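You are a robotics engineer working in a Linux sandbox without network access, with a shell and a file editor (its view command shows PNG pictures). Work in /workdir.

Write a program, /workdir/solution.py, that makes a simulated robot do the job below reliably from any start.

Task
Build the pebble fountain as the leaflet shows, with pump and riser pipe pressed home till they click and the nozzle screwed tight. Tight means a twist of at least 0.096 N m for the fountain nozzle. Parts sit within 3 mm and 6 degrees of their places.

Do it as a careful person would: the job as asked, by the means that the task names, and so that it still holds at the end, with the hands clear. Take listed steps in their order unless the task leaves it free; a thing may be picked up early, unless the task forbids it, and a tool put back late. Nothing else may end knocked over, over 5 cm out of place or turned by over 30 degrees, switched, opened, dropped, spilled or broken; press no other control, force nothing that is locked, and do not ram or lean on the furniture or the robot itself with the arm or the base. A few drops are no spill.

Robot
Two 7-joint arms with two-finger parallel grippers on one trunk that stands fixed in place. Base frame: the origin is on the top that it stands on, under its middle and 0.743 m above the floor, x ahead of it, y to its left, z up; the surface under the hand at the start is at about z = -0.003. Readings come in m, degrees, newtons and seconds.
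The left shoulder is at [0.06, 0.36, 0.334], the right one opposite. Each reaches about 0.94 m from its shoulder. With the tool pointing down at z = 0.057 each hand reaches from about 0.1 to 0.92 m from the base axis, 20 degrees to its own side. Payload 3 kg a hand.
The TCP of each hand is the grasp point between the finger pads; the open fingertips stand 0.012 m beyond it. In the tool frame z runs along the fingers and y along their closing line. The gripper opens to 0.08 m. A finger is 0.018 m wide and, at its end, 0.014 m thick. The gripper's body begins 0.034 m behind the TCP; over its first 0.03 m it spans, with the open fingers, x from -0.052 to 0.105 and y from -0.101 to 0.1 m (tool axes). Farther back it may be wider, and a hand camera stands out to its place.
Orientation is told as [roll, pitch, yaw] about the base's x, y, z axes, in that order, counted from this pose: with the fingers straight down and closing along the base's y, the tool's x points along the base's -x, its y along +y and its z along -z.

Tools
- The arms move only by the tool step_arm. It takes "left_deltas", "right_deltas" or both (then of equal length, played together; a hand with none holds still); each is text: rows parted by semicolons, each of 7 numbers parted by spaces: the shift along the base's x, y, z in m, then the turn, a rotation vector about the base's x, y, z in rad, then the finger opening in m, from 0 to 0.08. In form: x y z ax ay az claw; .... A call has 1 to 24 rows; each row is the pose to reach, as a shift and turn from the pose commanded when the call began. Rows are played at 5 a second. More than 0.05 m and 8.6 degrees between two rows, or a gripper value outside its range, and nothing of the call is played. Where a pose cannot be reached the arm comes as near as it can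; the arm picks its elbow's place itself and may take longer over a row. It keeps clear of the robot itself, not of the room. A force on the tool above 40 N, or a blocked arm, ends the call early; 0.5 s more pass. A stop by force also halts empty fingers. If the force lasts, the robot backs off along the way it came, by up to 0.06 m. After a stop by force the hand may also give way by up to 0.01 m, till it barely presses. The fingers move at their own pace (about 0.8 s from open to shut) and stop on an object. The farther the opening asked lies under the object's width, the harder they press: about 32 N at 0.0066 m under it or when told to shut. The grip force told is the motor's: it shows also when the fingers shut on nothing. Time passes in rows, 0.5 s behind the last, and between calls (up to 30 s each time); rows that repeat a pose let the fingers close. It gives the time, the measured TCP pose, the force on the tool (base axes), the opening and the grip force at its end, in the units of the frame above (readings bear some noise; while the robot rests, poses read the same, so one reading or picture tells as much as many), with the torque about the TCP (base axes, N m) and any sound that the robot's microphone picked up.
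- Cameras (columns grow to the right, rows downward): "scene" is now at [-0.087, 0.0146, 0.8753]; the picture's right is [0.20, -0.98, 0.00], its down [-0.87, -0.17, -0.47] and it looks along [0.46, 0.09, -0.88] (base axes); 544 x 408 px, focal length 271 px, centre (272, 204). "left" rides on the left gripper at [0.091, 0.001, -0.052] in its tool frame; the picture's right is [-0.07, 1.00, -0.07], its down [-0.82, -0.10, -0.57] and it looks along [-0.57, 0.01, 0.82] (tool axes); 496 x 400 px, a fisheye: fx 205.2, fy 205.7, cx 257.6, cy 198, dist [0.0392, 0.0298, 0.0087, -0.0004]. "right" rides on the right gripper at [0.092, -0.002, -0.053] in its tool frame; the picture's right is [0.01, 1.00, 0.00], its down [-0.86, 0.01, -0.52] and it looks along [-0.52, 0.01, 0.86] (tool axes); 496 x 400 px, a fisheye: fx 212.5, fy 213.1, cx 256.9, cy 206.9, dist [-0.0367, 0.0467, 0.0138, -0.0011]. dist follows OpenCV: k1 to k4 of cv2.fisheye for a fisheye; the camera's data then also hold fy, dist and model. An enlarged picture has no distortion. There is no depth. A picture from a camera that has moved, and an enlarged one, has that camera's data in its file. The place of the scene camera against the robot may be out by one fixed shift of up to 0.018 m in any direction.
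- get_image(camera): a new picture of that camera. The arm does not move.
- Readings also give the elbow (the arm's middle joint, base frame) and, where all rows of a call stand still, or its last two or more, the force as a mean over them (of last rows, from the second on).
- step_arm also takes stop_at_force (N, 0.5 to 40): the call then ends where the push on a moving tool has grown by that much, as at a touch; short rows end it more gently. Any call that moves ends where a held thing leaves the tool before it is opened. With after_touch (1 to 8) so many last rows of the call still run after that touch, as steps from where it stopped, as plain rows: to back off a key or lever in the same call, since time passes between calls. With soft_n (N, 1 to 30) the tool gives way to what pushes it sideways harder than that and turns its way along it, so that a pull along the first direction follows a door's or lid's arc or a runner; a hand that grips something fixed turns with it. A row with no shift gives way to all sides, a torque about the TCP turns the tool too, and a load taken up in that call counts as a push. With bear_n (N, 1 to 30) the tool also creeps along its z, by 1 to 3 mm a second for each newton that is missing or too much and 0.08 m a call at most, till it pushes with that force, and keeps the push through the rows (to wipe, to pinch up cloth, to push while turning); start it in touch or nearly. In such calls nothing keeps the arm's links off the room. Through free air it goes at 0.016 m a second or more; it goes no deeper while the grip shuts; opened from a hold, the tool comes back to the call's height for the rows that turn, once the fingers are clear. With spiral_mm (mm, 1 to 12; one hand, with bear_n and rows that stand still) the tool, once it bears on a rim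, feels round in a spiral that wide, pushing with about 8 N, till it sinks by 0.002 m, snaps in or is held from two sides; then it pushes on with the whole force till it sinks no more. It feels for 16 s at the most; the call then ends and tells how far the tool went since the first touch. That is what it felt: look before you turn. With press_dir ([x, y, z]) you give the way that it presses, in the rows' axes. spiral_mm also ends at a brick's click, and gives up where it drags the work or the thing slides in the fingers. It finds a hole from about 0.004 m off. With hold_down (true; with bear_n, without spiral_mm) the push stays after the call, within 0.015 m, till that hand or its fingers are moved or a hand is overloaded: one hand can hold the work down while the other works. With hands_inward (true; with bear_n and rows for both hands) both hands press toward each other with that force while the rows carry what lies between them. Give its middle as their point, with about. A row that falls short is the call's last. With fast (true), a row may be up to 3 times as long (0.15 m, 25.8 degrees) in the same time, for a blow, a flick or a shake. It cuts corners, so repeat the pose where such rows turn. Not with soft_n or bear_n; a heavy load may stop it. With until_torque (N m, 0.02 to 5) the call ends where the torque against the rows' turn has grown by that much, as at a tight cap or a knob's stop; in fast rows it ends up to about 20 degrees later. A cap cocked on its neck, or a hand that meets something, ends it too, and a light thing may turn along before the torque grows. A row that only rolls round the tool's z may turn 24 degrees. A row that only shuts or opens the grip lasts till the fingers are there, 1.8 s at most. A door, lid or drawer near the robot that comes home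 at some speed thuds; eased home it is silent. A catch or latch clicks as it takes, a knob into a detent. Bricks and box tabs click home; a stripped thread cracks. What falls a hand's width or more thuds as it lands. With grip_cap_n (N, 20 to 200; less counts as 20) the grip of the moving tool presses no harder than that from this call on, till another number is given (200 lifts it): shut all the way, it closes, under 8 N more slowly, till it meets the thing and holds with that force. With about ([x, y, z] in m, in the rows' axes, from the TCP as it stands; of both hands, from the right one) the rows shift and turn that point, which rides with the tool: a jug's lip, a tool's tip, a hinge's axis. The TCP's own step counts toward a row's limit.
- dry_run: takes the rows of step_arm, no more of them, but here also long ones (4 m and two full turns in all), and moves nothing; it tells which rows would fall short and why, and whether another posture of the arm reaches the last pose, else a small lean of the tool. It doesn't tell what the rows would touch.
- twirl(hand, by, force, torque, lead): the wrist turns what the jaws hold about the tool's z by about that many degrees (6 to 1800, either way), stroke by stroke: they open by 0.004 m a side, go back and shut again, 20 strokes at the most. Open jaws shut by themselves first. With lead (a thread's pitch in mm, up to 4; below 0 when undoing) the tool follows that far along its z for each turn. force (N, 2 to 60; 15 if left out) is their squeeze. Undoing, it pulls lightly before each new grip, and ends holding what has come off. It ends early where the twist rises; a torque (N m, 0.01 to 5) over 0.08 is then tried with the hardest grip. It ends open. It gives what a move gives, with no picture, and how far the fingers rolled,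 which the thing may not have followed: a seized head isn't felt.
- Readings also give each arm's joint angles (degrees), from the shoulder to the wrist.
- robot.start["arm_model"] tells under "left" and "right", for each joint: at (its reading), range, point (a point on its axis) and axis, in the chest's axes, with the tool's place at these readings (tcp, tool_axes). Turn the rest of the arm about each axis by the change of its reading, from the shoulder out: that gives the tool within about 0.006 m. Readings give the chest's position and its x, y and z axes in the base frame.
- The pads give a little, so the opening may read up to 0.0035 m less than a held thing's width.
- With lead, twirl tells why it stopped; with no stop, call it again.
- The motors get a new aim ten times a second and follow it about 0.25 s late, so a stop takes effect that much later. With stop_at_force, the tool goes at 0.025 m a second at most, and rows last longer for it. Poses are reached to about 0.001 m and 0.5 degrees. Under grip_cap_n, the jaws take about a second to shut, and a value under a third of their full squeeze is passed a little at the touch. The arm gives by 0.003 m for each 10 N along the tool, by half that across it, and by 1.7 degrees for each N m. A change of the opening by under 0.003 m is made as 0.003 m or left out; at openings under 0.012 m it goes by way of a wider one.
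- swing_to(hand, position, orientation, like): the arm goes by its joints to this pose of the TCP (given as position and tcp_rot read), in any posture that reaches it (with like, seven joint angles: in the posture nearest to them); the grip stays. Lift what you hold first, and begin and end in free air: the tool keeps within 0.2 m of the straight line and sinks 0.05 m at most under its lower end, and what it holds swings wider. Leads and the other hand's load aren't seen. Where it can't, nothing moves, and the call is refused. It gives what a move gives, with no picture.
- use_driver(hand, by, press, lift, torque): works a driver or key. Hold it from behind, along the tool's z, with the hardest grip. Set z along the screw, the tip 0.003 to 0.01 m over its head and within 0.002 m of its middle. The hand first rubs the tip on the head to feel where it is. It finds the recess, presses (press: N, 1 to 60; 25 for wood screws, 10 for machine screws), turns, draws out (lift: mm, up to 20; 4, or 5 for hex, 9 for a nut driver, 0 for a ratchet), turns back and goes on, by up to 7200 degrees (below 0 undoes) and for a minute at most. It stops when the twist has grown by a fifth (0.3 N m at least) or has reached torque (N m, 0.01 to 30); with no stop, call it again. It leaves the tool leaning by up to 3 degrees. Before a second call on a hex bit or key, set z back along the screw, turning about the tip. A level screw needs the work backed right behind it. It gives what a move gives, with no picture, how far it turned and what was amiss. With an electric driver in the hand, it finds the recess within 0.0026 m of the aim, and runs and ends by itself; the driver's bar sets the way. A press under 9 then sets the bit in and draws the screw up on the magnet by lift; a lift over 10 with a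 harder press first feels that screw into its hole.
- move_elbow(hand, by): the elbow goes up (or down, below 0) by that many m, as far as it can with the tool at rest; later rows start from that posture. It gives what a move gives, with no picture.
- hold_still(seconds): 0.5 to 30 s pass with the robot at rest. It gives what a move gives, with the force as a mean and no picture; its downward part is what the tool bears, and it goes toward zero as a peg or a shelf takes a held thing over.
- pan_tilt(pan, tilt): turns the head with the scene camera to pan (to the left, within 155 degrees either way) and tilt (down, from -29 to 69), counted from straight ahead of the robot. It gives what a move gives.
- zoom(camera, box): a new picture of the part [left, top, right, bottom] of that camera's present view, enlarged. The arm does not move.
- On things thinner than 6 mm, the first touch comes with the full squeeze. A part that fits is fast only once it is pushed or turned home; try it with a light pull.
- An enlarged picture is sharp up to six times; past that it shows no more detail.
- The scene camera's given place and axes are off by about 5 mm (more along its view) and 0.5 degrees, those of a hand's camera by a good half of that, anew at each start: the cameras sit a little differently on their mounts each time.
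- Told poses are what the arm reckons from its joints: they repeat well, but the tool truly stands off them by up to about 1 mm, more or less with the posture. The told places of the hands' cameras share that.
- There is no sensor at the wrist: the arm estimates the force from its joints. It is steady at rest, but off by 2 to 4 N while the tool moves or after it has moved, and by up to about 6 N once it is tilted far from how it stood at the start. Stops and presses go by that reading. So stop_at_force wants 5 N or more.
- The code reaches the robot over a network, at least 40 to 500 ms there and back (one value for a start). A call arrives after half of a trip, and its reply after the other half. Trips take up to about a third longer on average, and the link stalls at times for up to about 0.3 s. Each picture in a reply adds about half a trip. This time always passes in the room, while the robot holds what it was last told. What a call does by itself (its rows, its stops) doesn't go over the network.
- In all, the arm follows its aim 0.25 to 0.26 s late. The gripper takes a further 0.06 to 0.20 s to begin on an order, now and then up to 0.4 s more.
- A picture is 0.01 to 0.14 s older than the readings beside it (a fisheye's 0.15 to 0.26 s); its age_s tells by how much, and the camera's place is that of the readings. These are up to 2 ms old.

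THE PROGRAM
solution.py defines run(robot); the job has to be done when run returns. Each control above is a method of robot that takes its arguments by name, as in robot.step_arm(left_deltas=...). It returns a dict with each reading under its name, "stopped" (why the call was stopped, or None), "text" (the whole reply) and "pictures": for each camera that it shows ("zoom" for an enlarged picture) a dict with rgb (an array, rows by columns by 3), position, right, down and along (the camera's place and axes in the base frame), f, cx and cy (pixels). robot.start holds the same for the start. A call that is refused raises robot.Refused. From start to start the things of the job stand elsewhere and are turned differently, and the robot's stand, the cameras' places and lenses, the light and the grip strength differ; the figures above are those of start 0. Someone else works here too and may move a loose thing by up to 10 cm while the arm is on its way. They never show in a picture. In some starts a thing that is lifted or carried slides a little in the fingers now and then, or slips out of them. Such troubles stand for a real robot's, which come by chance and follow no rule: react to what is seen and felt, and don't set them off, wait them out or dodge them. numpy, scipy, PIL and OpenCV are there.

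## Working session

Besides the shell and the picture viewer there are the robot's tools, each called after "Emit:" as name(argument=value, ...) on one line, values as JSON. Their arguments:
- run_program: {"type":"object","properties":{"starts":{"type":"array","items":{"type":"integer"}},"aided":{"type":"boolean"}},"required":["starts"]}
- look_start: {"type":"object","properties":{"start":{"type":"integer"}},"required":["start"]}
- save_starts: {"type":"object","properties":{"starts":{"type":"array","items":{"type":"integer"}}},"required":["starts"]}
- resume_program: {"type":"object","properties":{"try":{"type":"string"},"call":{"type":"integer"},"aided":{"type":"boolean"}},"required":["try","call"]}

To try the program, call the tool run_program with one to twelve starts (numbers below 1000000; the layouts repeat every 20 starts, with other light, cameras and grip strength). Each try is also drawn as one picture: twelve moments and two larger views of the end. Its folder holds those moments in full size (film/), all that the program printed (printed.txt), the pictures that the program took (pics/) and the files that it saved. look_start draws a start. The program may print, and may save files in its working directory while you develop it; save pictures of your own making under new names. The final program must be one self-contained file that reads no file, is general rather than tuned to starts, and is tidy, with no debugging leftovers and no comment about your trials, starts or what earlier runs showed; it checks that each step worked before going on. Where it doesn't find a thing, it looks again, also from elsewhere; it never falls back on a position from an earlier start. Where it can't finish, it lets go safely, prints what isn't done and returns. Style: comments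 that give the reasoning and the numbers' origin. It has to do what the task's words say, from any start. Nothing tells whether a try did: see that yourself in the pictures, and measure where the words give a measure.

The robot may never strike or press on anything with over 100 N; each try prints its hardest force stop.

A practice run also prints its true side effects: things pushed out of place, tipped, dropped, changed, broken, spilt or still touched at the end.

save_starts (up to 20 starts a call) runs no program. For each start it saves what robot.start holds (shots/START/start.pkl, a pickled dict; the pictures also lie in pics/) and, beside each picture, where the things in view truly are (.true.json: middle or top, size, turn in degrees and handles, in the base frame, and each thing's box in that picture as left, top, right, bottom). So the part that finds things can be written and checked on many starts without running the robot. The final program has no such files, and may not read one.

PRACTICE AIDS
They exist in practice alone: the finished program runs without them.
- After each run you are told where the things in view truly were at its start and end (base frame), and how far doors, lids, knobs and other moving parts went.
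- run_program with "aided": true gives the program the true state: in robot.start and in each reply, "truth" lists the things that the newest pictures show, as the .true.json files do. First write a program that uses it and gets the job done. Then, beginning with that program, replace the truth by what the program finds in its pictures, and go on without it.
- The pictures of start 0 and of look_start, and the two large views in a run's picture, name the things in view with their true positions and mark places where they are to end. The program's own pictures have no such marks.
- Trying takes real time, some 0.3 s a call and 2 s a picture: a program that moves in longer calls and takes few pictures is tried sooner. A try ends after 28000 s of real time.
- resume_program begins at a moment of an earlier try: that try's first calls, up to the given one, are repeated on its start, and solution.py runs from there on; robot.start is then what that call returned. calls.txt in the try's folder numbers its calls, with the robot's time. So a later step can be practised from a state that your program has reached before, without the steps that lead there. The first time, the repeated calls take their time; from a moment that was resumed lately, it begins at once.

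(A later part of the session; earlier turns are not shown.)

```bash
cd /workdir && cat src/70_arm.py
```

```text
# ---------------------------------------------------------------- moving and looking

TOUCH = 6       # N: the least push that the arms tell from their own noise
EMPTY = 0.004   # m: fingers that are shut further than this hold nothing
BEARING = 0.002  # m: aiming so far into a thing presses on it with about 5 N
CREEP = 0.0015  # m a row; a stop comes 0.25 s late, which at this pace adds only some 6 N


class Arm:
    """One arm. Its moves count from the measured pose, so each makes up for what the last one fell short."""

    def __init__(self, rig, hand):
        self.rig, self.hand = rig, hand
        self.kinematics = Kinematics(rig.readings, hand)
        self.stand = stand_balls(self.kinematics.shoulder)
        self.neighbour = None           # spheres round the other arm, which is parked
        self.opening = WIDEST
        self.lens = Picture(rig.readings["pictures"][hand], self.tool @ SIGHT)
        self.held = None                # the part in the fingers, in the tool's frame
        self.failures = []              # poses at which something went wrong
        self.trail = []                 # the postures from which its latest swings began

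    def reading(self, name):
        return self.rig.readings[f"{self.hand}_{name}"]

    @property
    def tool(self):
        turned = Rotation.from_euler("xyz", self.reading("tcp_rot"), degrees=True).as_matrix()
        return pose(self.reading("position"), turned @ FINGERS_DOWN)

    @property
    def q(self):
        return np.array(self.reading("joint angles"))

    @property
    def width(self):
        return self.reading("gripper_width")

    @property
    def load(self):
        return load_balls(self.held, np.eye(4)) if self.held else NO_LOAD

    def part(self, tool):
        return self.held.at(tool @ self.held.T)

    def boxes(self):
        _, upper, fore = arm_balls(self.kinematics, self.q)
        return cubes(np.r_[upper[0], fore[0], self.stand]) + self.hand_boxes(self.tool)

    def hand_boxes(self, tool):
        return [tool @ B for B in PALM + fingers(self.width)]

    def view_from(self, tool):
        """What the hand's camera would have in view from a pose."""
        view = copy(self.lens)
        view.carrier, view.screens = tool @ SIGHT, self.hand_boxes(tool)
        view.remount(self.rig.world.mounts[self.hand])
        return view

    def picture(self, around=None, screens=()):
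        """A new picture, enlarged to the points `around` if there are any."""
        box = None if around is None else self.view_from(self.tool).frame(around)
        return self.rig.picture(self.hand, box, self.tool @ SIGHT, screens)

    def do(self, control, **arguments):
        stopped = self.rig.do(control, **arguments)
        if self.held and self.width < EMPTY:
            kind, self.held = self.held.kind.whole, None
            self.rig.world.fallen.add(kind)
            raise Trouble(f"the {kind.name} slipped out of the fingers")
        return stopped

    def play(self, poses, **how):
        """Go through some poses, one a row; tells whether the hand got to the last."""
        start = self.tool
        rows = [[*(T - start)[:3, 3], *rotvec(T[:3, :3] @ start[:3, :3].T), self.opening] for T in poses]
        text = "; ".join(" ".join(f"{value:.5f}" for value in row) for row in rows)
        stopped = self.do("step_arm", **{self.hand + "_deltas": text}, **how)
        return not stopped and np.linalg.norm((poses[-1] - self.tool)[:3, 3]) < 0.005

    def follow(self, poses, **how):
        return all(self.play(poses[k:k + 24], **how) for k in range(0, len(poses), 24))

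    def glide(self, T, step=0.025, rest=0, **how):
        """Go straight to a pose at `step` m a row, then stay for `rest` rows."""
        start = self.tool
        shift, twist = (T - start)[:3, 3], rotvec(T[:3, :3] @ start[:3, :3].T)
        count = 1 + int(max(np.linalg.norm(shift) / step, np.linalg.norm(twist) / 0.1))
        poses = [pose(start[:3, 3] + share * shift, from_rotvec(share * twist) @ start[:3, :3])
                 for share in np.arange(1, count + 1) / count] + [T] * rest
        return self.follow(poses, **how)

    def move(self, T, **how):
        """A glide through free air. It ends at rest, since pictures are a quarter of a second old."""
        if not self.glide(T, rest=3, **how) and (self.rig.readings["stopped"] or not self.glide(T, rest=3, **how)):
            self.failures.append(T)
            raise Trouble(f"the {self.hand} hand fell short: {self.rig.readings['stopped'] or 'out of reach'}")

    def rise(self, by):
        self.move(shifted(self.tool, by * UP), step=0.01)

    def above(self, T):
        return (self.tool - T)[2, 3]

    def jaws(self, opening):
        self.opening = opening
        self.play([self.tool] * 6)

    def push(self, force):
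        """Press straight down with that force, then ease off.

        The arm gives by 0.4 mm a newton. Aiming no deeper keeps the palm off a part that slides in the fingers."""
        self.glide(shifted(self.tool, -(0.002 + 0.0004 * force) * UP), 0.0007, stop_at_force=force)
        for _ in range(8):
            if self.reading("contact_force")[2] > TOUCH:
                self.play([shifted(self.tool, 0.002 * UP)])

    def swing(self, a, b):
        """Go from one posture to another, in legs short enough that the tool's path stays nearly straight."""
        path = self.kinematics.forward(np.linspace(a, b, 15))[0]
        places, T = path[:, :3, 3], path[-1]
        bulge = np.linalg.norm(places - np.linspace(places[0], places[-1], 15), axis=1).max()
        if bulge < 0.12 and places[[0, -1], 2].min() - places[:, 2].min() < 0.03 and self.swing_to(T, b):
            return
        if abs(b - a).max() < 20:  # the robot refuses to swing close to its own body, but it will glide there
            self.move(T)
        else:
            self.swing(a, (a + b) / 2)
            self.swing((a + b) / 2, b)

    def swing_to(self, T, like):
        """Tells whether the robot agreed."""
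        angles = Rotation.from_matrix(T[:3, :3] @ FINGERS_DOWN).as_euler("xyz", degrees=True)
        try:
            stopped = self.do("swing_to", hand=self.hand, position=T[:3, 3].tolist(), orientation=angles.tolist(),
                              like=like.tolist())
        except Refusal:
            return False
        if stopped or abs(self.q - like).max() > 25:
            raise Trouble(f"the {self.hand} arm did not swing as planned: {stopped}")
        return True

    def withdraw(self, planner, least=0.0):
        """Rise straight up until the hand is free to swing."""
        rise = planner.rise_needed(self.tool, least, self.load)
        if rise > 0.007:
            self.glide(shifted(self.tool, rise * UP))

    def travel(self, planner, goals):
        """Swing to one of some postures. If that fails, start higher up and go another way."""
        held = self.held
        for attempt in range(5):
            self.withdraw(planner, 0.08 * (attempt > 0 and self.tool[2, 3] < 0.4))
            try:
                for q in planner.route(self, goals, self.load, self.rig.random, direct=attempt < 2):
                    self.trail = self.trail[-11:] + [self.q]
                    self.swing(self.q, q)
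                return
            except Trouble:
                if attempt == 4 or held is not self.held:
                    raise

    def park(self, planner):
        if abs(self.q - PARKED).max() > 10:
            self.travel(planner, [PARKED])

    def visit(self, planner, station):
        """Come to rest above a station, with the other arm out of the way."""
        for other in self.rig.arms:
            if other is not self:
                other.park(planner)
        held = self.held
        try:
            self.travel(planner, station.postures)
        except Trouble:
            if held is self.held:
                self.failures.append(station.tool)
            raise
        self.move(shifted(station.tool, station.rise * UP))


class Rig:
    """The robot, with its latest readings."""

    def __init__(self, robot, world):
        self.robot, self.world, self.readings = robot, world, robot.start
        self.random = np.random.default_rng(0)
        self.clicks = 0
        self.arms = [Arm(self, hand) for hand in HANDS]
        for arm, other in (self.arms, self.arms[::-1]):
            T, upper, fore = arm_balls(other.kinematics, PARKED)
            arm.neighbour = np.r_[other.stand, upper[0], fore[0], hand_balls(T, NO_LOAD)[0]]

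    def do(self, control, **arguments):
        """Call a control; returns why it stopped early, if it did."""
        try:
            self.readings = getattr(self.robot, control)(**arguments)
        except self.robot.Refused as refusal:
            raise Refusal(f"{control} was refused: {refusal}") from None
        self.clicks += any(word in str(self.readings.get("heard")) for word in ("snap", "click"))
        return self.readings["stopped"]

    def picture(self, camera, box=None, carrier=None, screens=()):
        if box is None:
            data = self.robot.get_image(camera=camera)["pictures"][camera]
        else:
            data = self.robot.zoom(camera=camera, box=box)["pictures"]["zoom"]
        body = cubes(POST_BALLS[:-1]) + [B for arm in self.arms for B in arm.boxes()]
        picture = Picture(data, carrier, self.world.mounts[camera], body, box is None)
        picture.screens += [B for thing in screens for B in thing.boxes()]
        return picture
```

```bash
cd /workdir && cat src/80_job.py | head -300
```

```text
# ---------------------------------------------------------------- the job

TRIES = 8
TIGHT = (0.125, 0.125, 0.125, 0.125, 0.11, 0.1)  # N m, call by call; 0.096 is asked, and the pads slip at about 0.19
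# Where to try next (mm in the tool's level axes) when a part meets the rim of its seat. The camera
# looks along x, so that is where it judges worst.
PECKS = ((0, 0), (0, 0), (1.2, 0), (-1.2, 0), (0, 1.2), (0, -1.2), (2.4, 0), (-2.4, 0))


def surround(thing, margin):
    """Points round a thing, for an enlarged picture of it."""
    return (skin(thing.boxes(), 0.03)[:, None] + rectangle(margin, margin, 0)).reshape(-1, 3)


def easiest(stations, purpose):
    station = min(filter(None, stations), key=lambda station: station.strain, default=None)
    if not station:
        raise Trouble(f"there is no way to {purpose}")
    return station


def nearest_turn(seat, yaw):
    """The seat's pose, turned as near to `yaw` as the part's symmetry allows."""
    period = seat.kind.period
    return upright(seat.place, yaw + (wrap(yaw_of(seat.T) - yaw, period) if period else 0))


class Job:
    def __init__(self, robot):
        self.world = World()
        self.rig = Rig(robot, self.world)
        self.arms = self.rig.arms
        self.calibrated = False

    def planner(self, leave_out=None):
        # Until the cameras are calibrated, the map may be out by 0.03 m.
        return Planner(self.world, self.arms, leave_out, berth=0.01 if self.calibrated else 0.04)

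    # ---- getting to know the table

    def park_arms(self):
        if self.world.basin:
            planner = self.planner()
            for arm in self.arms:
                arm.park(planner)
            return
        # Before anything is known, they go straight up and back, over all that a table holds.
        for arm in self.arms:
            x, y, z = arm.tool[:3, 3]
            arm.glide(pose([min(x, 0.5), y, max(z, 0.42)], arm.tool[:3, :3]), step=0.04)
        for arm in self.arms:
            arm.swing(arm.q, PARKED)

    def scene_pictures(self, spots=()):
        """The head's view of the table, then enlarged pictures of some spots on it."""
        self.park_arms()
        self.rig.do("pan_tilt", pan=0, tilt=66)
        whole = self.rig.picture("scene")
        tiles = [self.rig.picture("scene", whole.frame(rectangle(0.26, 0.24, 0) + [x, y, 0])) for x, y in spots]
        return self.world.mark_ground("scene", [whole] + tiles, anew=True)

    def look_at(self, arm, planner, point, distance, lean, yaws=YAWS[::2]):
        """Point a hand's camera at something from about that far; tells whether it could."""
        back = pose(-apply(SIGHT @ arm.lens.bracket, distance * UP))
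        stations = [planner.station(arm, pose(point, tool_axes(yaw, lean)) @ back, 0) for yaw in yaws]
        for station in sorted(filter(None, stations), key=lambda station: station.strain + 30 * station.rise)[:3]:
            try:
                arm.visit(planner, station)
                return True
            except Trouble:
                continue
        return False

    def sight_fingertips(self, arm):
        """The fingertips tell how the camera is shifted on its mount, and how it is rolled."""
        pictures = [arm.picture(apply(arm.tool, slab(0.014, 0.012, -0.008, 0.018, y=y))) for y in (-0.043, 0.043)]
        found, steps = [], np.linspace(-0.009, 0.009, 7)
        for shift in sorted(product(steps, steps, steps[1::2]), key=np.linalg.norm):
            for picture in pictures:
                picture.screens = []
                picture.remount(pose(shift))
            fit = Fit(fingertips(arm.width), pictures, arm.tool, 1, doubt(mount=(3, 0, 0.4)), 2)
            found.append((fit.closeness, pictures[0].mount))
            if fit.closeness > 0.68:  # laid on the wrong edges, it reaches about 0.45
                break
        self.world.mounts[arm.hand] = max(found, key=first)[1]

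    def calibrate(self, arm):
        """Views of the basin from all round give the camera's true aim, the table's height and the kit's size."""
        world, planner, fits = self.world, self.planner(), []
        if not self.look_at(arm, planner, world.basin.place, 0.3, 35):
            raise Trouble(f"the {arm.hand} hand cannot look at the basin")
        self.sight_fingertips(arm)
        basin = world.spot_basin(world.mark_ground(arm.hand, [arm.picture()]), BASIN_SCALES)
        for view in range(4):
            yaws = 120 * view + np.arange(-30, 31, 15)
            if view == 0 or any(self.look_at(arm, planner, basin.place, *how, yaws) for how in ((0.22, 0), (0.27, 15))):
                pictures = [arm.picture(surround(basin, 0.015)), arm.picture(basin.place + circle(0.07, 0.015))]
                rough = Fit(BASIN.shape, pictures[:1], basin.T, basin.scale, doubt(10, 10, yaw=3), 8)
                fits.append(Fit(BASIN.shape + BAYS, pictures, rough.T, basin.scale, doubt(5, 5, 2, 2), 2))
                record(fits[-1], 'calibrate')  #DEV
        return world.reconcile(arm.hand, fits)

    def measure_basin(self):
        world, overview = self.world, self.scene_pictures()
        world.basin = world.spot_basin(overview, BASIN_SCALES)
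        world.map_clutter(overview)
        a, b = (self.calibrate(arm) for arm in self.arms)
        if not np.allclose(a.T, b.T, atol=[0.02] * 3 + [0.006]):
            raise Trouble("the two hands do not find the basin in the same place")
        world.basin = Thing(BASIN, upright((a.T + b.T)[:3, 3] / 2, yaw_of(a.T + b.T)), (a.scale + b.scale) / 2)

    def survey(self):
        """Look over the whole table, with the head and with each hand from two places that vary."""
        world = self.world
        if not self.calibrated:
            self.measure_basin()
        pictures = self.scene_pictures(product((0.17, 0.62), (-0.6, -0.2, 0.2, 0.6)))
        if not self.calibrated:
            world.line_up_scene(pictures)
            self.calibrated = True
        planner = self.planner()
        for spot in [(0.45, -0.2), (0.3, -0.58), (0.45, 0.2), (0.3, 0.58)] + 2 * world.hemmed_in:
            arm = self.arms[int(spot[1] < 0)]
            below = np.r_[spot[:2] + self.rig.random.uniform(-0.05, 0.05, 2), 0]
            if self.look_at(arm, planner, below, 0.5, 35):
                views = [arm.picture(), arm.picture(below + circle(0.25, 0))]
                pictures += world.mark_ground(arm.hand, views, anew=True)
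        world.take_stock(pictures)

    def check_neighbours(self, arm):
        """Bare mat where a thing near the hand should be means that the map is out of date."""
        picture = self.world.mark_ground(arm.hand, [arm.picture()])[0]
        for thing in self.world.loose + [self.world.basin]:
            if thing.quality > SURE and np.linalg.norm(thing.place - arm.tool[:3, 3]) < 0.3:
                if np.mean(picture.marked(thing.core(), picture.bare) & picture.shows(thing.core())) > 0.6:
                    raise Trouble(f"the {thing.kind.name} is no longer where it was")

    # ---- taking a part

    def plan(self, seat, parts):
        """The best next move toward filling a seat with one of these parts."""
        planners, moves = [self.planner(leave_out=part) for part in parts], []
        for way in (Planner.fitting, Planner.staging, Planner.dragging):
            if not any(move.cost < 2 * EASY for move in moves):
                moves += filter(None, (way(planner, part, seat) for planner, part in zip(planners, parts)))
        return min(moves, key=lambda move: move.cost + 10 * (move.part.quality < SURE), default=None)

    def make_room(self, seat, parts):
        """No move serves. First look again, from more sides; then put a part that lies in the way aside."""
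        world = self.world
        places, world.hemmed_in = world.hemmed_in, []
        for place in places:
            for other in sorted(world.loose, key=lambda thing: np.linalg.norm(thing.place - place))[1:4]:
                its_seat = world.seated(next(step for step in STEPS[world.done:] if step[0] is other.kind.whole))
                if self.plan(its_seat, [other]):
                    self.lay_down(self.fetch(its_seat, [other]))
                    return
        world.mistaken, world.hemmed_in = [], [part.place for part in parts[:1]]
        world.fallen.add(seat.kind)
        raise Trouble(f"no {seat.kind.name} " + ("can be reached" if parts else "is to be seen"))

    def examine(self, arm, part):
        """Settle from close by that the part is what it seemed, and just how it lies."""
        world, whole, fits = self.world, part.kind.whole, []
        picture = arm.picture(surround(part, 0.015), [world.basin] + world.built())
        for kind in [whole] + whole.sides * (whole in world.fallen) + LOOK_ALIKES.get(whole, []):
            turned, propped = bool(kind.period), kind in PIPE.sides  # a fallen pipe may lie across the board's edge
            turns = turned * (8 if kind is part.kind else 90)
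            guesses = [match_near(kind.shape, part.at(shifted(part.T, up * UP)), picture, 12, turns)
                       for up in (0, 0.005, -0.005)[:1 + 2 * propped]]
            guesses += [guesses[0] @ upright([0, 0, 0], 90)] * (kind in FILTER.sides)  # its face is nearly square
            sigma = doubt(3, 0.5 + 4 * propped, 3 * propped, 3 * turned)
            fit = best_fit(kind, [picture], guesses, part.scale, sigma, 2)
            fits.append((fit.closeness, fit, kind))
        if len(fits) > 2: print('  in kinds', np.round([f[0] for f in fits], 2), np.round(fit.T[2, 0], 3), file=LOG)  #DEV
        _, fit, kind = max(fits, key=first)
        record(fit, 'examine%d' % ([kind.whole] + kind.whole.sides).index(kind))  #DEV
        if fit.support < 0.4 or kind.whole is not whole:
            world.mistaken.append(part)
            raise Trouble(f"the {whole.name} is not where it seemed to be")
        height = max(fit.T[2, 3], world.table) if kind in PIPE.sides else part.place[2]
        part.kind, part.T, part.quality = kind, pose([*fit.T[:2, 3], height], fit.T[:3, :3]), CLOSE_UP

    def take(self, arm, part, grip):
        """Come down on a part, shut the fingers, see how it lies between them, and lift it."""
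        kind = part.kind
        arm.opening = opening_for(part, grip)
        arm.move(shifted(grip, arm.above(grip) * UP))
        arm.move(shifted(grip, (part.top - tips_height(grip) + 0.012) * UP))
        if not arm.glide(grip, 0.003, stop_at_force=TOUCH) and arm.above(grip) > 0.003:
            arm.failures.append(grip)
            raise Trouble(f"the fingers met something beside the {kind.name}")
        arm.jaws(0)
        narrowest = np.ptp(kind.solids[kind in (PIPE, DECK)][:, :2], axis=0).min() * part.scale / 1000
        if not narrowest - 0.004 < arm.width < width_across(part, grip) + 0.002:
            arm.jaws(opening_for(part, grip))
            self.world.mistaken.append(part)
            raise Trouble(f"the fingers did not close on the {kind.name}")
        picture = arm.picture(surround(part, 0.006))
        guesses = [part.T, match_near(kind.shape, part, picture, 3)]  # the jaws have centred it
        sigma = doubt(2, 0.8, kind.whole is PIPE, 2 * bool(kind.period), size=0.4)
        fit = closest(Fit(kind.shape, [picture], T, part.scale, sigma, 2) for T in guesses)
        record(fit, 'take')  #DEV
        arm.held = Thing(kind, inverse(arm.tool) @ fit.T, fit.scale)
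        self.world.loose.remove(part)
        arm.rise(0.04)

    def drag(self, arm, part, tool, by):
        """Rest the shut fingers on a part and slide it along; they grip it better than the mat does."""
        arm.jaws(0)
        self.feel_down(arm, tool, 0.006, -0.004)
        arm.glide(shifted(arm.tool, -BEARING * UP))
        arm.glide(shifted(arm.tool, by - BEARING * UP), 0.004, stop_at_force=2.5 * TOUCH)
        arm.rise(0.04)
        arm.failures.append(tool)  # should the part have stayed behind, the next try goes another way
        part.T, part.quality = shifted(part.T, by), JUST_MOVED

    def check_hold(self, arm):
        """See how the part lies in the fingers now: it may have slid down, and a long one may have swung."""
        part, kind = arm.part(arm.tool), arm.held.kind
        picture, turned, long = arm.picture(surround(part, 0.01)), bool(kind.period), kind is PIPE or kind.radius > 30
        fit = Fit(kind.shape, [picture], part.T, part.scale, doubt(1, 0.3, kind is PIPE, turned), 1)
        swung = [arm.tool @ pose(rotation=turn([0, 1, 0], angle)) @ arm.held.T for angle in (-7, 7) if long]
        sigma, slides = doubt(2, 2, 2 * long, 2 * turned), np.arange(0, part.top - tips_height(arm.tool), 0.004)[:9]
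        slid = closest(Fit(kind.shape, [picture], shifted(T, -down * UP), part.scale, sigma, 2)
                       for T in [part.T] + swung for down in slides)
        if slid.closeness > fit.closeness + 0.08:  # its further freedoms alone gain up to that
            fit = slid
        print(f"  hold {kind.name}: sup {fit.support:.2f} clo {fit.closeness:.2f} slid {fit is slid} {slid.closeness:.2f} by {1000 * (fit.T - part.T)[:3, 3]} {np.degrees(rotvec(fit.T[:3, :3] @ part.T[:3, :3].T))}", file=LOG); record(fit, 'hold')  #DEV
        if fit.support < 0.25:
            raise Trouble(f"the {kind.name} has shifted in the fingers")
        arm.held.T = inverse(arm.tool) @ fit.T

    def feel_down(self, arm, home, depth, end):
        """Go down to `end` above a pose, most slowly from `depth` on; returns how far above it the hand got.

        The joints stick a little, so it goes in legs, each of which takes out the last one's error."""
        arm.move(shifted(home, arm.above(home) * UP))
        for height, step in ((depth + 0.01, 0.005), (depth + 0.003, 0.004), (max(end, depth - 0.014), CREEP),
                             (end + 0.004, 0.004), (end, CREEP)):
            if height < arm.above(home) - 0.0007:
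                if not arm.glide(shifted(home, height * UP), step, stop_at_force=TOUCH):
                    break
        return arm.above(home)

    def let_go(self, arm):
        part = arm.part(arm.tool)
        arm.held = None
        arm.jaws(min(WIDEST, max(arm.width + 2 * PLAY, 0.028)))
        return part

    def lay_down(self, arm, wanted=()):
        """Set the held part on the table: in one of the wanted poses, or else wherever there is room."""
        planner, opening, load = self.planner(), arm.width + 2 * PLAY, arm.load

        def stations(goals):
            found = (planner.delivery(arm, T @ inverse(arm.held.T), opening, load, MOST_FALL + 0.004) for T in goals)
            return list(islice(filter(None, found), 12))

        anywhere = (laid.T for laid in planner.laid_out(arm.held, YAWS[::2]))
        station = easiest(stations(wanted) or stations(anywhere), f"put the {arm.held.kind.name} down")
        arm.visit(planner, station)
        arm.move(shifted(station.tool, 0.045 * UP))
        self.feel_down(arm, station.tool, 0.006, -0.002)
        part = self.let_go(arm)
        self.world.loose.append(Thing(part.kind, upright([*part.place[:2], self.world.table], yaw_of(part.T)),
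                                      self.world.scale, JUST_MOVED))
        arm.rise(0.05)

    # ---- fitting it

    def landmark(self, seat):
        """The thing that a part goes onto, its edges that show where, and the mouth of the seat."""
        world = self.world
        under = [thing for thing in world.built() if np.linalg.norm((thing.place - seat.place)[:2]) < 0.01]
        if under:
            thing = max(under, key=lambda thing: thing.top)
            return thing, PIPE_TIP if thing.kind is PIPE else thing.kind.shape, thing.top
        if seat.kind is CUP:
            return seat, CUP_RING, seat.place[2] + SHALLOW[CUP][0]
        return world.basin, BAYS, seat.place[2] + 0.008

    def measure_seat(self, arm, planner, seat):
        """Where the seat is for this hand: seen past the held part from two sides, in the posture that will fit it."""
        basin, (thing, shape, mouth) = self.world.basin, self.landmark(seat)
        others = [other for other in self.world.built() if other.top > mouth + 0.001]
        walls = [basin.T @ pose(rotation=basin.scale * np.eye(3)) @ B for B in WALLS]
        above = shifted(nearest_turn(seat, yaw_of(arm.part(arm.tool).T)) @ inverse(arm.held.T),
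                        (planner.limits(seat)["clearance"] + 0.015) * UP)
        spot = np.r_[seat.place[:2], mouth]
        views = []
        # The deck fits the basin to half a degree, so it is moved aside till the basin's rim shows as well.
        radii = (0.12, 0.14) if seat.kind is DECK else (0.03, 0.045, 0.06, 0.08, 0.1)
        for offset in np.concatenate([circle(radius, 0, 12) for radius in radii]):
            tool = shifted(above, offset)
            view = arm.view_from(tool)
            view.screens += walls + [B for other in others + [arm.part(tool)] for B in other.boxes()]
```

```bash
cd /workdir && cat src/80_job.py | tail -n +301
```

```text
            shown = view.shows(spot + circle(0.012 if thing.kind is PIPE else 0.028, 0, 24)).mean()
            if planner.can_sidestep(arm, above, offset):
                views.append((shown - 3 * np.linalg.norm(offset), offset))
        pair = max(combinations(views, 2), default=[(0, 0 * UP)],
                   key=lambda pair: pair[0][0] + pair[1][0] + min(0.6, 10 * np.linalg.norm(pair[0][1] - pair[1][1])))
        pictures, wide = [], []
        arm.move(above)
        for _, offset in pair:
            arm.move(shifted(above, offset))
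            radius = {PIPE: 0.02, BASIN: 0.06}.get(thing.kind, 0.04)
            pictures.append(arm.picture(spot + circle(radius, 0), others + [arm.part(arm.tool)]))
            pictures[-1].screens += walls
            if seat.kind is DECK or offset is pair[-1][1]:
                wide.append(arm.picture(surround(basin, 0.01), self.world.built() + [arm.part(arm.tool)]))
        whole = Fit(BASIN.shape, wide, basin.T, basin.scale, doubt(2, 1, yaw=1), 2)
        record(whole, 'whole')  #DEV
        guesses = [thing.T] + [match_near(shape, thing, picture, 6) for picture in pictures]
        sigma = doubt(across=3, height=1, yaw=2 * (thing.kind is BASIN))
        fit = closest(Fit(shape, pictures, T, thing.scale, sigma, 1.5) for T in guesses)
        record(fit, 'seat')  #DEV
        if fit.support < 0.3 or whole.seen > 0.3 and whole.support < 0.4:
            raise Trouble(f"the seat of the {seat.kind.name} is not where it was")
        correction = fit.T @ inverse(thing.T)
        turned = whole.moved[5] * (seat.kind is DECK)
        return seat.at(correction @ seat.T @ upright([0, 0, 0], turned)), apply(correction, spot)[2]

    def insert(self, arm, seat):
        """Bring the held part down into its seat, or onto the pipe as far as the hand can follow."""
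        kind, planner, opening = seat.kind, self.planner(), arm.width + 2 * PLAY
        limits = planner.limits(seat)
        limits["most_drop"] += 0.004
        arm.visit(planner, easiest((planner.delivery(arm, T @ inverse(arm.held.T), opening, arm.load, **limits)
                                    for T in equivalents(seat)), f"fit the {kind.name} as it is held"))
        for peck in PECKS:
            self.check_hold(arm)
            found, mouth = self.measure_seat(arm, planner, seat)
            yaw = yaw_of(arm.part(arm.tool).T)
            home = nearest_turn(found, yaw) @ inverse(arm.held.T)
            home = shifted(home, turn(UP, yaw_of(home)) @ [*peck, 0] / 1000)
            depth, short = mouth - found.place[2], 0.0
            if kind in SHALLOW:
                # It enters by less than the cameras can tell, so it first feels the mouth's height beside the seat.
                sink, aside = SHALLOW[kind]
                felt = self.feel_down(arm, shifted(home, aside * home[:3, 1]), depth, depth - 0.005)
                depth = np.clip(felt, depth - 0.003, depth + 0.003)
                short = depth - sink
                arm.rise(0.012)
            elif kind.drop:
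                short = planner.lift_needed(nearest_turn(seat, yaw) @ inverse(arm.held.T), opening)
            left = self.feel_down(arm, home, depth, short - 0.0015 * (not kind.drop))
            print(f"  in {kind.name}: left {1000 * left:.1f} short {1000 * short:.1f} depth {1000 * depth:.1f} off {1000 * (found.place - seat.place)} {wrap(yaw_of(found.T) - yaw_of(seat.T)):.2f} err {1000 * (arm.tool - home)[:2, 3]} {np.degrees(rotvec(arm.tool[:3, :3] @ home[:3, :3].T))}", file=LOG)  #DEV
            if left < short + min(0.004, 0.55 * (depth - short)):
                return
            arm.rise(max(0, limits["clearance"] - left) + 0.02)
        raise Trouble(f"the {kind.name} does not go into its seat")

    def press_home(self, arm, seat, clicks_before):
        """Push fits take up to 25 N. That is about all the pads can hold, so last they bear on the part's shoulder."""
        for k, force in enumerate((18, 30, 33, 33)):
            if self.rig.clicks > clicks_before:
                break
            if k == 2:
                self.let_go(arm)
                arm.rise(seat.solids()[-1][:, 2].min() + 0.004 - tips_height(arm.tool))
                arm.jaws(0)
                arm.held = seat.at(inverse(arm.tool) @ seat.T)
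            arm.push(force)
        if self.rig.clicks == clicks_before:
            raise Trouble(f"the {seat.kind.name} did not click")

    def fetch(self, seat, parts):
        """Get one of the parts into a hand that can fit it; returns that arm."""
        for _ in range(12):
            move = self.plan(seat, parts)
            if not move:
                self.make_room(seat, parts)
                continue
            arm, part, planner, grip = move.take.arm, move.part, self.planner(leave_out=move.part), move.take.tool
            parts, expected = [part], copy(part)
            if part.quality < CLOSE_UP or not np.allclose(arm.tool[:2], grip[:2], atol=[0.15] * 3 + [0.025]):
                arm.opening = WIDEST
                arm.visit(self.planner(), move.take)
                self.check_neighbours(arm)
                arm.move(shifted(grip, max(HOVER, planner.lift_needed(grip, WIDEST) + 0.02) * UP))
                self.examine(arm, part)
            # A plan holds if it was made after a close look, which this one bears out.
            if expected.quality == CLOSE_UP and np.allclose(part.T, expected.T, atol=[0.05] * 3 + [0.005]):
                grip = part.T @ inverse(expected.T) @ grip
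                if move.dragged:
                    self.drag(arm, part, grip, move.goal.place - expected.place)
                    continue
                self.take(arm, part, grip)
                if part.kind is not move.goal.kind:  # it is to stand with that end up which is toward the wrist
                    arm.held = min(ends_of(arm.held), key=lambda held: held.T[2, 2] - 0.2 * held.T[0, 2])
                if move.goal is seat:
                    return arm
                self.lay_down(arm, equivalents(move.goal))
                parts = self.world.loose[-1:]
        raise Trouble(f"no hand gets a good hold of the {seat.kind.name}")

    def fill(self, seat):
        """Put in the part of one step."""
        arm = self.fetch(seat, [part for part in self.world.loose if part.kind.whole is seat.kind])
        clicks = self.rig.clicks
        self.insert(arm, seat)
        if seat.kind in (PUMP, PIPE):
            self.press_home(arm, seat, clicks)
        self.let_go(arm)
        self.world.done += 1
        arm.rise(0.05)

    # ---- finishing a step

    def tighten(self, seat):
        """Screw the nozzle down from above until the twist is reached."""
        planner, pipe = self.planner(), self.world.fitted(PIPE)
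        nozzle = seat.at(upright([*seat.place[:2], pipe.top - SHALLOW[NOZZLE][0]]))
        station = easiest((planner.station(arm, grip_on(nozzle, yaw, 0), 0.03) for arm in self.arms for yaw in YAWS),
                          "turn the nozzle")
        arm = station.arm
        arm.opening = opening_for(nozzle, station.tool)
        arm.visit(planner, station)
        picture = arm.picture(surround(nozzle, 0.015))
        guesses = [match_near(NOZZLE.shape, thing, picture, 6) for thing in (nozzle, seat)]
        fit = best_fit(NOZZLE, [picture], guesses, nozzle.scale, doubt(3, 1), 2)
        record(fit, 'tighten')  #DEV
        if fit.support < 0.3:
            self.world.take_back()
            raise Trouble("the nozzle did not stay on the pipe")
        grip = shifted(station.tool, fit.T[:3, 3] - nozzle.place)
        self.feel_down(arm, grip, 0.003, 0)
        for torque in TIGHT:
            stopped = self.rig.do("twirl", hand=arm.hand, by=720, force=20, torque=torque, lead=NOZZLE_PITCH)
            if stopped:
                break
        arm.opening, sunk = arm.width, -arm.above(station.tool)
        arm.rise(0.04)
        if "torque asked" not in str(stopped) or sunk < 0.003:
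            raise Trouble(f"the nozzle is not tight: {stopped}")

    def measure_turn(self, seat):
        """How far a part on the pipe is turned from its seat, seen from straight above together with the basin."""
        basin, planner = self.world.basin, self.planner()
        for arm in sorted(self.arms, key=lambda arm: np.linalg.norm(arm.tool[:3, 3] - seat.place)):
            if self.look_at(arm, planner, seat.place, 0.3, 35):
                picture = arm.picture(surround(basin, 0.01), [self.world.fitted(PIPE)])
                base = Fit(BASIN.shape, [picture], basin.T, basin.scale, doubt(2, 2, yaw=1), 3).T
                seat = seat.at(base @ inverse(basin.T) @ seat.T)
                if seat.kind is not DECK:
                    picture = arm.picture(surround(seat, 0.02), [self.world.fitted(PIPE)])
                guesses = [match_near(seat.kind.shape, seat.at(shifted(seat.T, up * UP)), picture, 2, turned)
                           for up, turned in ((0, 0), (0, 40), (0.01, 4))]
                fit = closest(Fit(seat.kind.shape, [picture], T, seat.scale, doubt(2, 3, yaw=3), 2) for T in guesses)
                record(fit, 'lie'); print(f"  in lie {1000 * (fit.T - seat.T)[:3, 3]} {wrap(yaw_of(fit.T) - yaw_of(seat.T), 360):.2f}", file=LOG)  #DEV
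                if fit.support > 0.3:
                    return wrap(yaw_of(fit.T) - yaw_of(seat.T))
        raise Trouble(f"the {seat.kind.name} is not to be seen on the pipe")

    def touch(self, seat, askew, end):
        """Rest the shut fingers on one end of a part on the pipe; returns the arm, and how much too high the end is."""
        planner = self.planner()
        length, _, height = seat.kind.solids[0].max(0) * seat.scale / 1000
        spot = apply(seat.T @ upright([0, 0, 0], askew), [0.72 * end * length, 0, height])
        station = easiest(planner.touches(spot, circle(0.005, 0, 6)), f"touch the {seat.kind.name}")
        station.arm.opening = 0
        station.arm.visit(planner, station)
        return station.arm, self.feel_down(station.arm, station.tool, 0.01, -0.005)

    def drag_round(self, arm, centre, angles):
        """Lead the resting fingers round the pipe, through some angles, at half a degree a row."""
        resting = inverse(pose(centre)) @ shifted(arm.tool, -BEARING * UP)
        legs = [np.linspace(a, b, 2 + int(2 * abs(b - a))) for a, b in zip([0] + angles, angles)]
        arm.follow([upright(centre, angle) @ resting for angle in np.concatenate(legs)])

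    def true_up(self, seat):
        """Turn a pebble back if it has swung round on its way down the pipe."""
        for end in (1, -1, 1, -1):
            askew = self.measure_turn(seat)
            if abs(askew) < 3:
                return
            arm, _ = self.touch(seat, askew, end)
            self.drag_round(arm, seat.place, [-askew - np.sign(askew)])  # the arm gives by about a degree's worth
            arm.rise(0.04)
        raise Trouble(f"the {seat.kind.name} does not point the right way")

    def settle(self, deck):
        """The deck mostly lands on the basin's rim, 10 mm too high. Turned to and fro, it drops in."""
        ends_down = 0
        for end in (1, -1) * 4:
            askew = 0 if ends_down else self.measure_turn(deck)
            arm, high = self.touch(deck, askew, end)
            print(f"  in settle {1000 * high:.1f}", file=LOG)  #DEV
            ends_down = ends_down + 1 if high < 0.004 else 0
            if not ends_down:
                self.drag_round(arm, deck.place, [angle - askew for angle in (3, -3, 0)])
            arm.rise(0.04)
            if ends_down == 2:
                return
        raise Trouble("the deck does not sink into the basin")

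    def finish(self, seat):
        if seat.kind is NOZZLE:
            self.tighten(seat)
        elif seat.kind is DECK:
            self.settle(seat)
        elif seat.kind.period == 360:
            self.true_up(seat)

    # ---- all of it

    def free_hands(self):
        for arm in self.arms:
            if arm.held:
                self.world.fallen.add(arm.held.kind.whole)
                self.lay_down(arm)

    def build(self):
        """Go through the steps. After any trouble, look over the whole table again."""
        world, surveyed, tries = self.world, False, 0
        while world.checked < len(STEPS) and tries < TRIES:
            try:
                if not surveyed:
                    self.free_hands()
                    self.survey()
                    surveyed = True
                seat = world.seated(STEPS[world.checked])
                if world.done == world.checked:
                    self.fill(seat)
                self.finish(seat)
                world.checked, world.hemmed_in, tries = world.done, [], 0
            except Trouble as trouble:
                print(trouble)
                print('!!', trouble, file=LOG)  #DEV
                surveyed, tries = False, tries + 1

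    def stand_clear(self):
        for arm, _ in product(self.arms, range(3)):
            try:
                self.free_hands()
                arm.park(self.planner())
            except Trouble as trouble:
                print(trouble)


def run(robot):
    job = Job(robot)
    job.build()
    if job.world.basin:
        job.stand_clear()
    undone = [step[0].name for step in STEPS[job.world.checked:]]
    print("Not done: " + ", ".join(undone) if undone else "The fountain is built.")
```

```bash
cd /workdir && cat src/55_world.py
```

```text
# ---------------------------------------------------------------- what is where

# Qualities of sightings. Chance matches reach about 0.3, so anything under SURE needs a close look.
LEAST_QUALITY, SURE, JUST_MOVED, CLOSE_UP = 0.15, 0.35, 0.5, 1.0
TALLEST = 0.32  # m: the leaflets stand higher than anything else on the table


def best_of(things):
    return max(things, key=lambda thing: thing.quality, default=None)


def distinct(sightings):
    """The best sighting of each thing, best first."""
    kept = []
    for thing in sorted(sightings, key=lambda thing: -thing.quality):
        if thing.quality > LEAST_QUALITY and not any(thing.overlaps(other) for other in kept):
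            kept.append(thing)
    return kept


def share_out(sightings, kinds):
    """Give each entry of `kinds` the thing that, over all pictures, looks most like it."""
    groups = [[other for other in sightings if other.overlaps(thing)] for thing in distinct(sightings)]
    likeness = np.zeros((len(groups), len(kinds)))
    for row, group in zip(likeness, groups):
        row[:] = [sum(thing.quality**2 for thing in group if thing.kind.whole is kind) for kind in kinds]
        row *= best_of(group).quality**2 / row.max()
    return [best_of(thing for thing in groups[i] if thing.kind.whole is kinds[j])
            for i, j in zip(*optimize.linear_sum_assignment(-likeness)) if likeness[i, j] > LEAST_QUALITY**2]


def level_of(thing, height=None):
    """The corners of a flat thing's top, or of the level at some height (mm) in it."""
    x, y, top = thing.kind.solids[0].max(0)
    return apply(thing.T, rectangle(x, y, height or top) * thing.scale / 1000)


def spots_on(level):
    return np.linspace(np.linspace(level[0], level[1], 20), np.linspace(level[3], level[2], 20), 10).reshape(-1, 3)


def tints_at(spots, pictures):
    """The tints at those of some spots that the pictures show."""
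    return np.concatenate([p.sample(p.project(spots)[None], p.tints)[0][p.shows(spots)] for p in pictures])


def searches_on(level, pictures):
    """Searches for what stands on a plain, level surface."""
    for picture in pictures:
        tints = tints_at(spots_on(level), [picture])
        if len(tints) > 20:
            plain = picture.silhouette([level]) & against(picture.tints, np.median(tints, 0), WOOD_SPREAD)[1]
            # Its own narrow sides are ground, too.
            sides = disc(2.5 * pixels_per_mm(picture, level.mean(0)))
            bare = cv2.morphologyEx(np.uint8(picture.bare | plain), cv2.MORPH_CLOSE, sides)
            yield Search(picture, bare > 0, level[0, 2], level)


def lowest_view(picture, cells, clear, size):
    """For each cell, the least height at which the picture looks past it at `clear` pixels."""
    # Half a cell is taken off, so that thin rods cannot slip between the cells.
    clear = cv2.erode(np.uint8(clear), disc(5 * size)) > 0
    heights = np.full(len(cells), TALLEST, np.float32)
    for level in np.arange(0, TALLEST, COARSE):
        cut = np.flatnonzero(heights > level)
        cut = cut[picture.marked(cells[cut] + level * UP, clear)]
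        heights[cut[picture.shows(cells[cut] + level * UP, picture.robot)]] = level
    return heights


class World:
    """What the program knows of the table, the cameras and the state of the build."""

    def __init__(self):
        self.mounts = {camera: np.eye(4) for camera in HANDS + ("scene",)}
        self.mat = {}  # its tone, for each camera
        self.basin = self.board = self.clutter = self.bare = self.first_pictures = None
        self.loose, self.leaflets = [], []
        self.mistaken = []  # sightings that a close look did not bear out
        self.hemmed_in = []  # places of parts that seem out of reach, where more views may clear the map
        self.fallen = set()  # the kinds that may lie on their side
        self.done = self.checked = 0  # how many parts have been put in, and how many steps are finished

    @property
    def table(self):
        return self.basin.place[2] if self.basin else 0.0  # the robot stands on the table's level

    @property
    def scale(self):
        return self.basin.scale

    def seated(self, step):
        """The part of a step where it belongs."""
        kind, x, z, yaw = step
        return Thing(kind, self.basin.T @ upright(np.array([x, 0, z]) * self.scale / 1000, yaw), self.scale)

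    def built(self):
        return [self.seated(step) for step in STEPS[:self.done]]

    def fitted(self, kind):
        return next(thing for thing in self.built() if thing.kind is kind)

    def take_back(self):
        """The last part is not in after all."""
        self.done -= 1
        self.fallen.add(STEPS[self.done][0])

    def things(self):
        return [thing for thing in (self.basin, self.board, *self.built(), *self.loose) if thing]

    def mark_ground(self, camera, pictures, anew=False):
        """Mark the mat in a whole picture and in enlarged parts of it, which have a colour cast of their own."""
        whole, cells = pictures[0], map_cells(COARSE, self.table).reshape(-1, 3)
        if anew or camera not in self.mat:
            self.mat[camera] = mat_tone(whole, self.table)
        whole.tints, whole.bare = against(tones(whole), self.mat[camera], MAT_SPREAD)
        for picture in pictures[1:]:
            image, pixels = tones(picture), picture.project(cells[whole.marked(cells, whole.bare)])
            pixels = pixels[picture.holds(pixels)]
            tone = np.median(picture.sample(pixels[None], image)[0], 0) if len(pixels) > 50 else self.mat[camera]
            picture.tints, picture.bare = against(image, tone, MAT_SPREAD)
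        return pictures

    def spot_basin(self, pictures, scales):
        """The best sighting of the basin, the same way round as before.

        At first its x axis is taken to the robot's right, as the leaflet shows it to a reader."""
        seen = best_of(thing for picture in pictures
                       for thing in Search(picture, picture.bare, self.table).sightings(BASIN, scales))
        if seen is None or seen.quality < LEAST_QUALITY:
            raise Trouble("the basin is not to be seen")
        before = yaw_of(self.basin.T) if self.basin else -90
        return seen.at(upright(seen.place, before + wrap(yaw_of(seen.T) - before, 180)))

    def reconcile(self, hand, fits):
        """Set the aim of a hand's camera so that its views of the basin agree; returns the basin as they show it."""
        mount = self.mounts[hand]

        def unpack(x):
            return Thing(BASIN, upright(x[:3] / 1000, x[3]), x[4]), nudged(mount, np.r_[0, 0, 0, x[5:], 0])

        def misses(x):
            """In units of what an arm is out by from one posture to the next: 1 mm and a quarter of a degree."""
            basin, aimed = unpack(x)
            for fit in fits:
                carrier, eye = fit.pictures[0].carrier, fit.pictures[0].eye
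                seen = pose(eye + (fit.T[:3, 3] - eye) * basin.scale / fit.scale, fit.T[:3, :3])
                miss = inverse(basin.T) @ carrier @ aimed @ inverse(carrier @ mount) @ seen
                yield from np.r_[1000 * miss[:3, 3], 4 * np.degrees(rotvec(miss[:3, :3]))]

        guess = np.r_[1000 * fits[0].T[:3, 3], yaw_of(fits[0].T), 1, 0, 0]
        best = optimize.least_squares(lambda x: list(misses(x)), guess)
        print('  in cal', best.x, '%.3f' % best.x[4], 1000 * mount[:3, 3], '%.1f' % abs(best.fun).max(), file=LOG)  #DEV
        if len(fits) < 3 or min(fit.support for fit in fits) < 0.6 or abs(best.fun).max() > 4:
            raise Trouble("the views of the basin do not agree")
        basin, self.mounts[hand] = unpack(best.x)
        return basin

    def line_up_scene(self, pictures):
        """Correct the scene camera's place by the basin, which the hands have measured."""
        whole = pictures[0]
        seen = self.spot_basin([whole], self.scale * np.array([0.97, 1, 1.03]))
        eye = self.basin.place + (whole.eye - seen.place) * self.scale / seen.scale
        for picture in pictures:
            picture.remount(pose(apply(inverse(whole.carrier), eye)))
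        Fit(BASIN.shape + BAYS, pictures, self.basin.T, self.scale, doubt(mount=(10, 0.3, 0.3)))
        self.mounts["scene"] = whole.mount

    def take_stock(self, pictures):
        """Find everything anew in the pictures of a survey, of which the first is the head's."""
        wholes = [picture for picture in pictures if picture.whole]
        seen = self.spot_basin(wholes, [self.scale])
        if seen.quality > SURE and not np.allclose(seen.T, self.basin.T, atol=[0.03] * 3 + [0.006]):
            self.basin.T = Fit(BASIN.shape, pictures, seen.T, self.scale, doubt(across=5, yaw=2), 5).T
        close = [copy(picture) for picture in pictures if not picture.whole]
        for picture in pictures:
            picture.screens = picture.screens + [B for thing in [self.basin] + self.built() for B in thing.boxes()]
        self.find_leaflets(pictures)
        self.find_parts(pictures)
        self.first_pictures = self.first_pictures or close
        for kind in self.fallen:
            sure = [thing for thing in self.loose if thing.kind.whole is kind and thing.quality > SURE]
            if len(sure) < sum(step[0] is kind for step in STEPS[self.done:]):
                self.loose += distinct(self.strays(kind, close))[:1]
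        self.map_clutter(wholes)

    def find_board(self, searches, pictures):
        """Other kits have such boards as well; ours is the one with the pipe on it."""
        found = []
        for board in distinct(thing for search in searches for thing in search.sightings(BOARD, [self.scale]))[:3]:
            board.T = best_fit(BOARD, pictures, [board.T], self.scale, doubt(5, yaw=3), 6).T
            pipes = [pipe.quality for search in searches_on(level_of(board), pictures)
                     for pipe in search.sightings(PIPE, [self.scale])]
            board.quality += 2 * max(pipes, default=0) + bool(self.board and self.board.overlaps(board))
            found.append(board)
        if not found:
            raise Trouble("the board that holds the pipe is not to be seen")
        self.board = best_of(found)

    def find_leaflets(self, pictures):
        self.leaflets = []
        for T, scale in islice(Search(pictures[0], pictures[0].bare, self.table).leaflets(), 2):
            fit = Fit(LEAFLET.shape, pictures, T, scale, doubt(across=10, yaw=3, size=3), 10)
            in_view = pictures[0].shows(model_edges(LEAFLET.shape, fit.T, fit.scale, pictures[0])[0]).mean()
            self.debug = getattr(self, 'debug', []) + [round(fit.support * in_view, 2)]  #DEV
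            if fit.support * in_view > (0.65 if self.leaflets else 0.45):  # a second one is mostly hidden
                self.leaflets.append(Thing(LEAFLET, fit.T, fit.scale))

    def find_parts(self, pictures):
        """Find a loose part for each step that is still to do, as far as the pictures show them."""
        kinds = [step[0] for step in STEPS[self.done:]]
        on_mat = [Search(picture, picture.bare, self.table) for picture in pictures]
        close = [picture for picture in pictures if not picture.whole]
        self.find_board(on_mat, close)
        on_board = list(searches_on(level_of(self.board), close))
        found = []
        sides = [side for kind in kinds if kind in self.fallen for side in kind.sides]
        for kind in dict.fromkeys(kinds + sides):
            ruled_out = [self.basin] + [thing for thing in self.mistaken if thing.kind.whole is kind.whole]
            for search in on_mat + on_board:
                if kind is DECK or not search.picture.whole:
                    found += [thing for thing in search.sightings(kind, [self.scale])
                              if thing.overlaps(self.board) == (search in on_board)
                              and not any(map(thing.overlaps, ruled_out))]
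        self.all = found  #DEV
        self.loose = share_out(found, kinds)

    def strays(self, kind, pictures):
        """Sightings of a part that has fallen onto the deck, into the basin or onto another kit's wood."""
        top, decks = level_of(self.board), [thing for thing in self.things() if thing.kind is DECK]
        wood = np.median(tints_at(spots_on(top), pictures), 0)
        grounds = {deck: searches_on(level_of(deck), pictures) for deck in decks}
        grounds[None] = (Search(p, against(p.tints, wood, WOOD_SPREAD)[1], top[0, 2]) for p in pictures)
        if not any(map(self.basin.overlaps, decks)):
            grounds[self.basin] = searches_on(level_of(self.basin, BASIN_FLOOR), pictures)
        known = [thing for thing in self.built() + self.loose if thing.quality > SURE and thing.kind is not DECK]

        def is_new(thing):
            """What has been there from the first belongs to someone else."""
            beside = [other for other in known + self.mistaken if other.place[2] < thing.top and thing.place[2] < other.top]
            then, now = (tints_at(thing.core(), some) for some in (self.first_pictures, pictures))
            changed = len(then) and len(now) and np.linalg.norm((now.mean(0) - then.mean(0)) / WOOD_SPREAD) > 1
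            return changed and not any(map(thing.overlaps, beside))

        return [thing for ground, searches in grounds.items() for search in searches for sort in [kind] + kind.sides
                for thing in search.sightings(sort, [self.scale]) if thing.overlaps(ground or thing) and is_new(thing)]

    def map_clutter(self, pictures):
        """Whatever is not known counts as tall, until a picture shows ground or a known thing behind it."""
        cells = map_cells(COARSE, self.table).reshape(-1, 3)
        known = [solid for thing in self.things() if thing.quality > SURE for solid in thing.solids()]
        wood = self.board and np.median(tints_at(spots_on(level_of(self.board)), pictures), 0)
        over_mat, over_wood = [], []
        for picture in pictures:
            size = pixels_per_mm(picture, picture.eye * [1, 1, 0])
            clear = picture.bare | picture.silhouette(known, 2 + 9 * size)
            over_mat.append(lowest_view(picture, cells, clear, size))
            if self.board:
                lightness = cv2.morphologyEx(picture.tints[..., 2], cv2.MORPH_GRADIENT, disc(1))
                flat = (np.linalg.norm((picture.tints - wood) / WOOD_SPREAD, axis=2) < 1) & (lightness < 0.15)
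                flat = cv2.dilate(cv2.erode(np.uint8(flat), disc(8 * size)), disc(2 + 12 * size)) > 0
                over_wood.append(lowest_view(picture, cells, clear | flat, size))
        heights = np.min(over_mat, 0)
        if over_wood:  # plain wood in two pictures is a board, with at most some small parts on it
            heights = np.minimum(heights, np.maximum(np.sort(over_wood, 0)[1], 0.02))
        bare = np.any([picture.marked(cells, picture.bare) & picture.shows(cells) for picture in pictures], 0)
        self.clutter, self.bare = (x.reshape(map_cells(COARSE, 0).shape[:2]) for x in (heights, bare))

    def surroundings(self):
        """Heights above the table on the coarse map: the clutter, and the wall along the mat's far edge."""
        cells = map_cells(COARSE, 0)[..., :2]
        patches = ndimage.label(ndimage.binary_opening(self.bare, iterations=2))[0]
        near = patches[(patches > 0) & (abs(cells[..., 0] - 0.25) < 0.2)]
        mat = cv2.approxPolyDP(cv2.convexHull(np.float32(cells[np.isin(patches, near)])), COARSE, True)[:, 0]
        normals = (np.roll(mat, -1, 0) - mat)[:, ::-1] * [1, -1]
        ahead = unit(normals[np.argmax(normals[:, 0])])
        axes = np.array([ahead, ahead[::-1] * [-1, 1]]).T
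        beyond, before = cells @ axes - (mat @ axes).max(0), (mat @ axes).min(0) - cells @ axes
        heights = self.clutter.copy()
        # Nothing stands on the table's rim, in the gap beside it or on the robot's side of it.
        heights[(before[..., 0] > -0.03) | (beyond[..., 0] > -0.01) | (abs(before[..., 1] - 0.02) < 0.06)] = 0
        for x, y, radius in ROBOT_FEET:
            heights[np.linalg.norm(cells - [x, y], axis=2) < radius] = 0
        for leaflet in self.leaflets:  # their shape is known better than the map has it
            x, y, _ = np.moveaxis(apply(inverse(leaflet.T), map_cells(COARSE, 0)), 2, 0)
            heights[(x > -0.03) & (abs(y) < 0.03 + LEAFLET_FACE[0, 1] * leaflet.scale / 1000)] = 0
        heights[beyond[..., 0] > 0.005] = 9
        return heights
```

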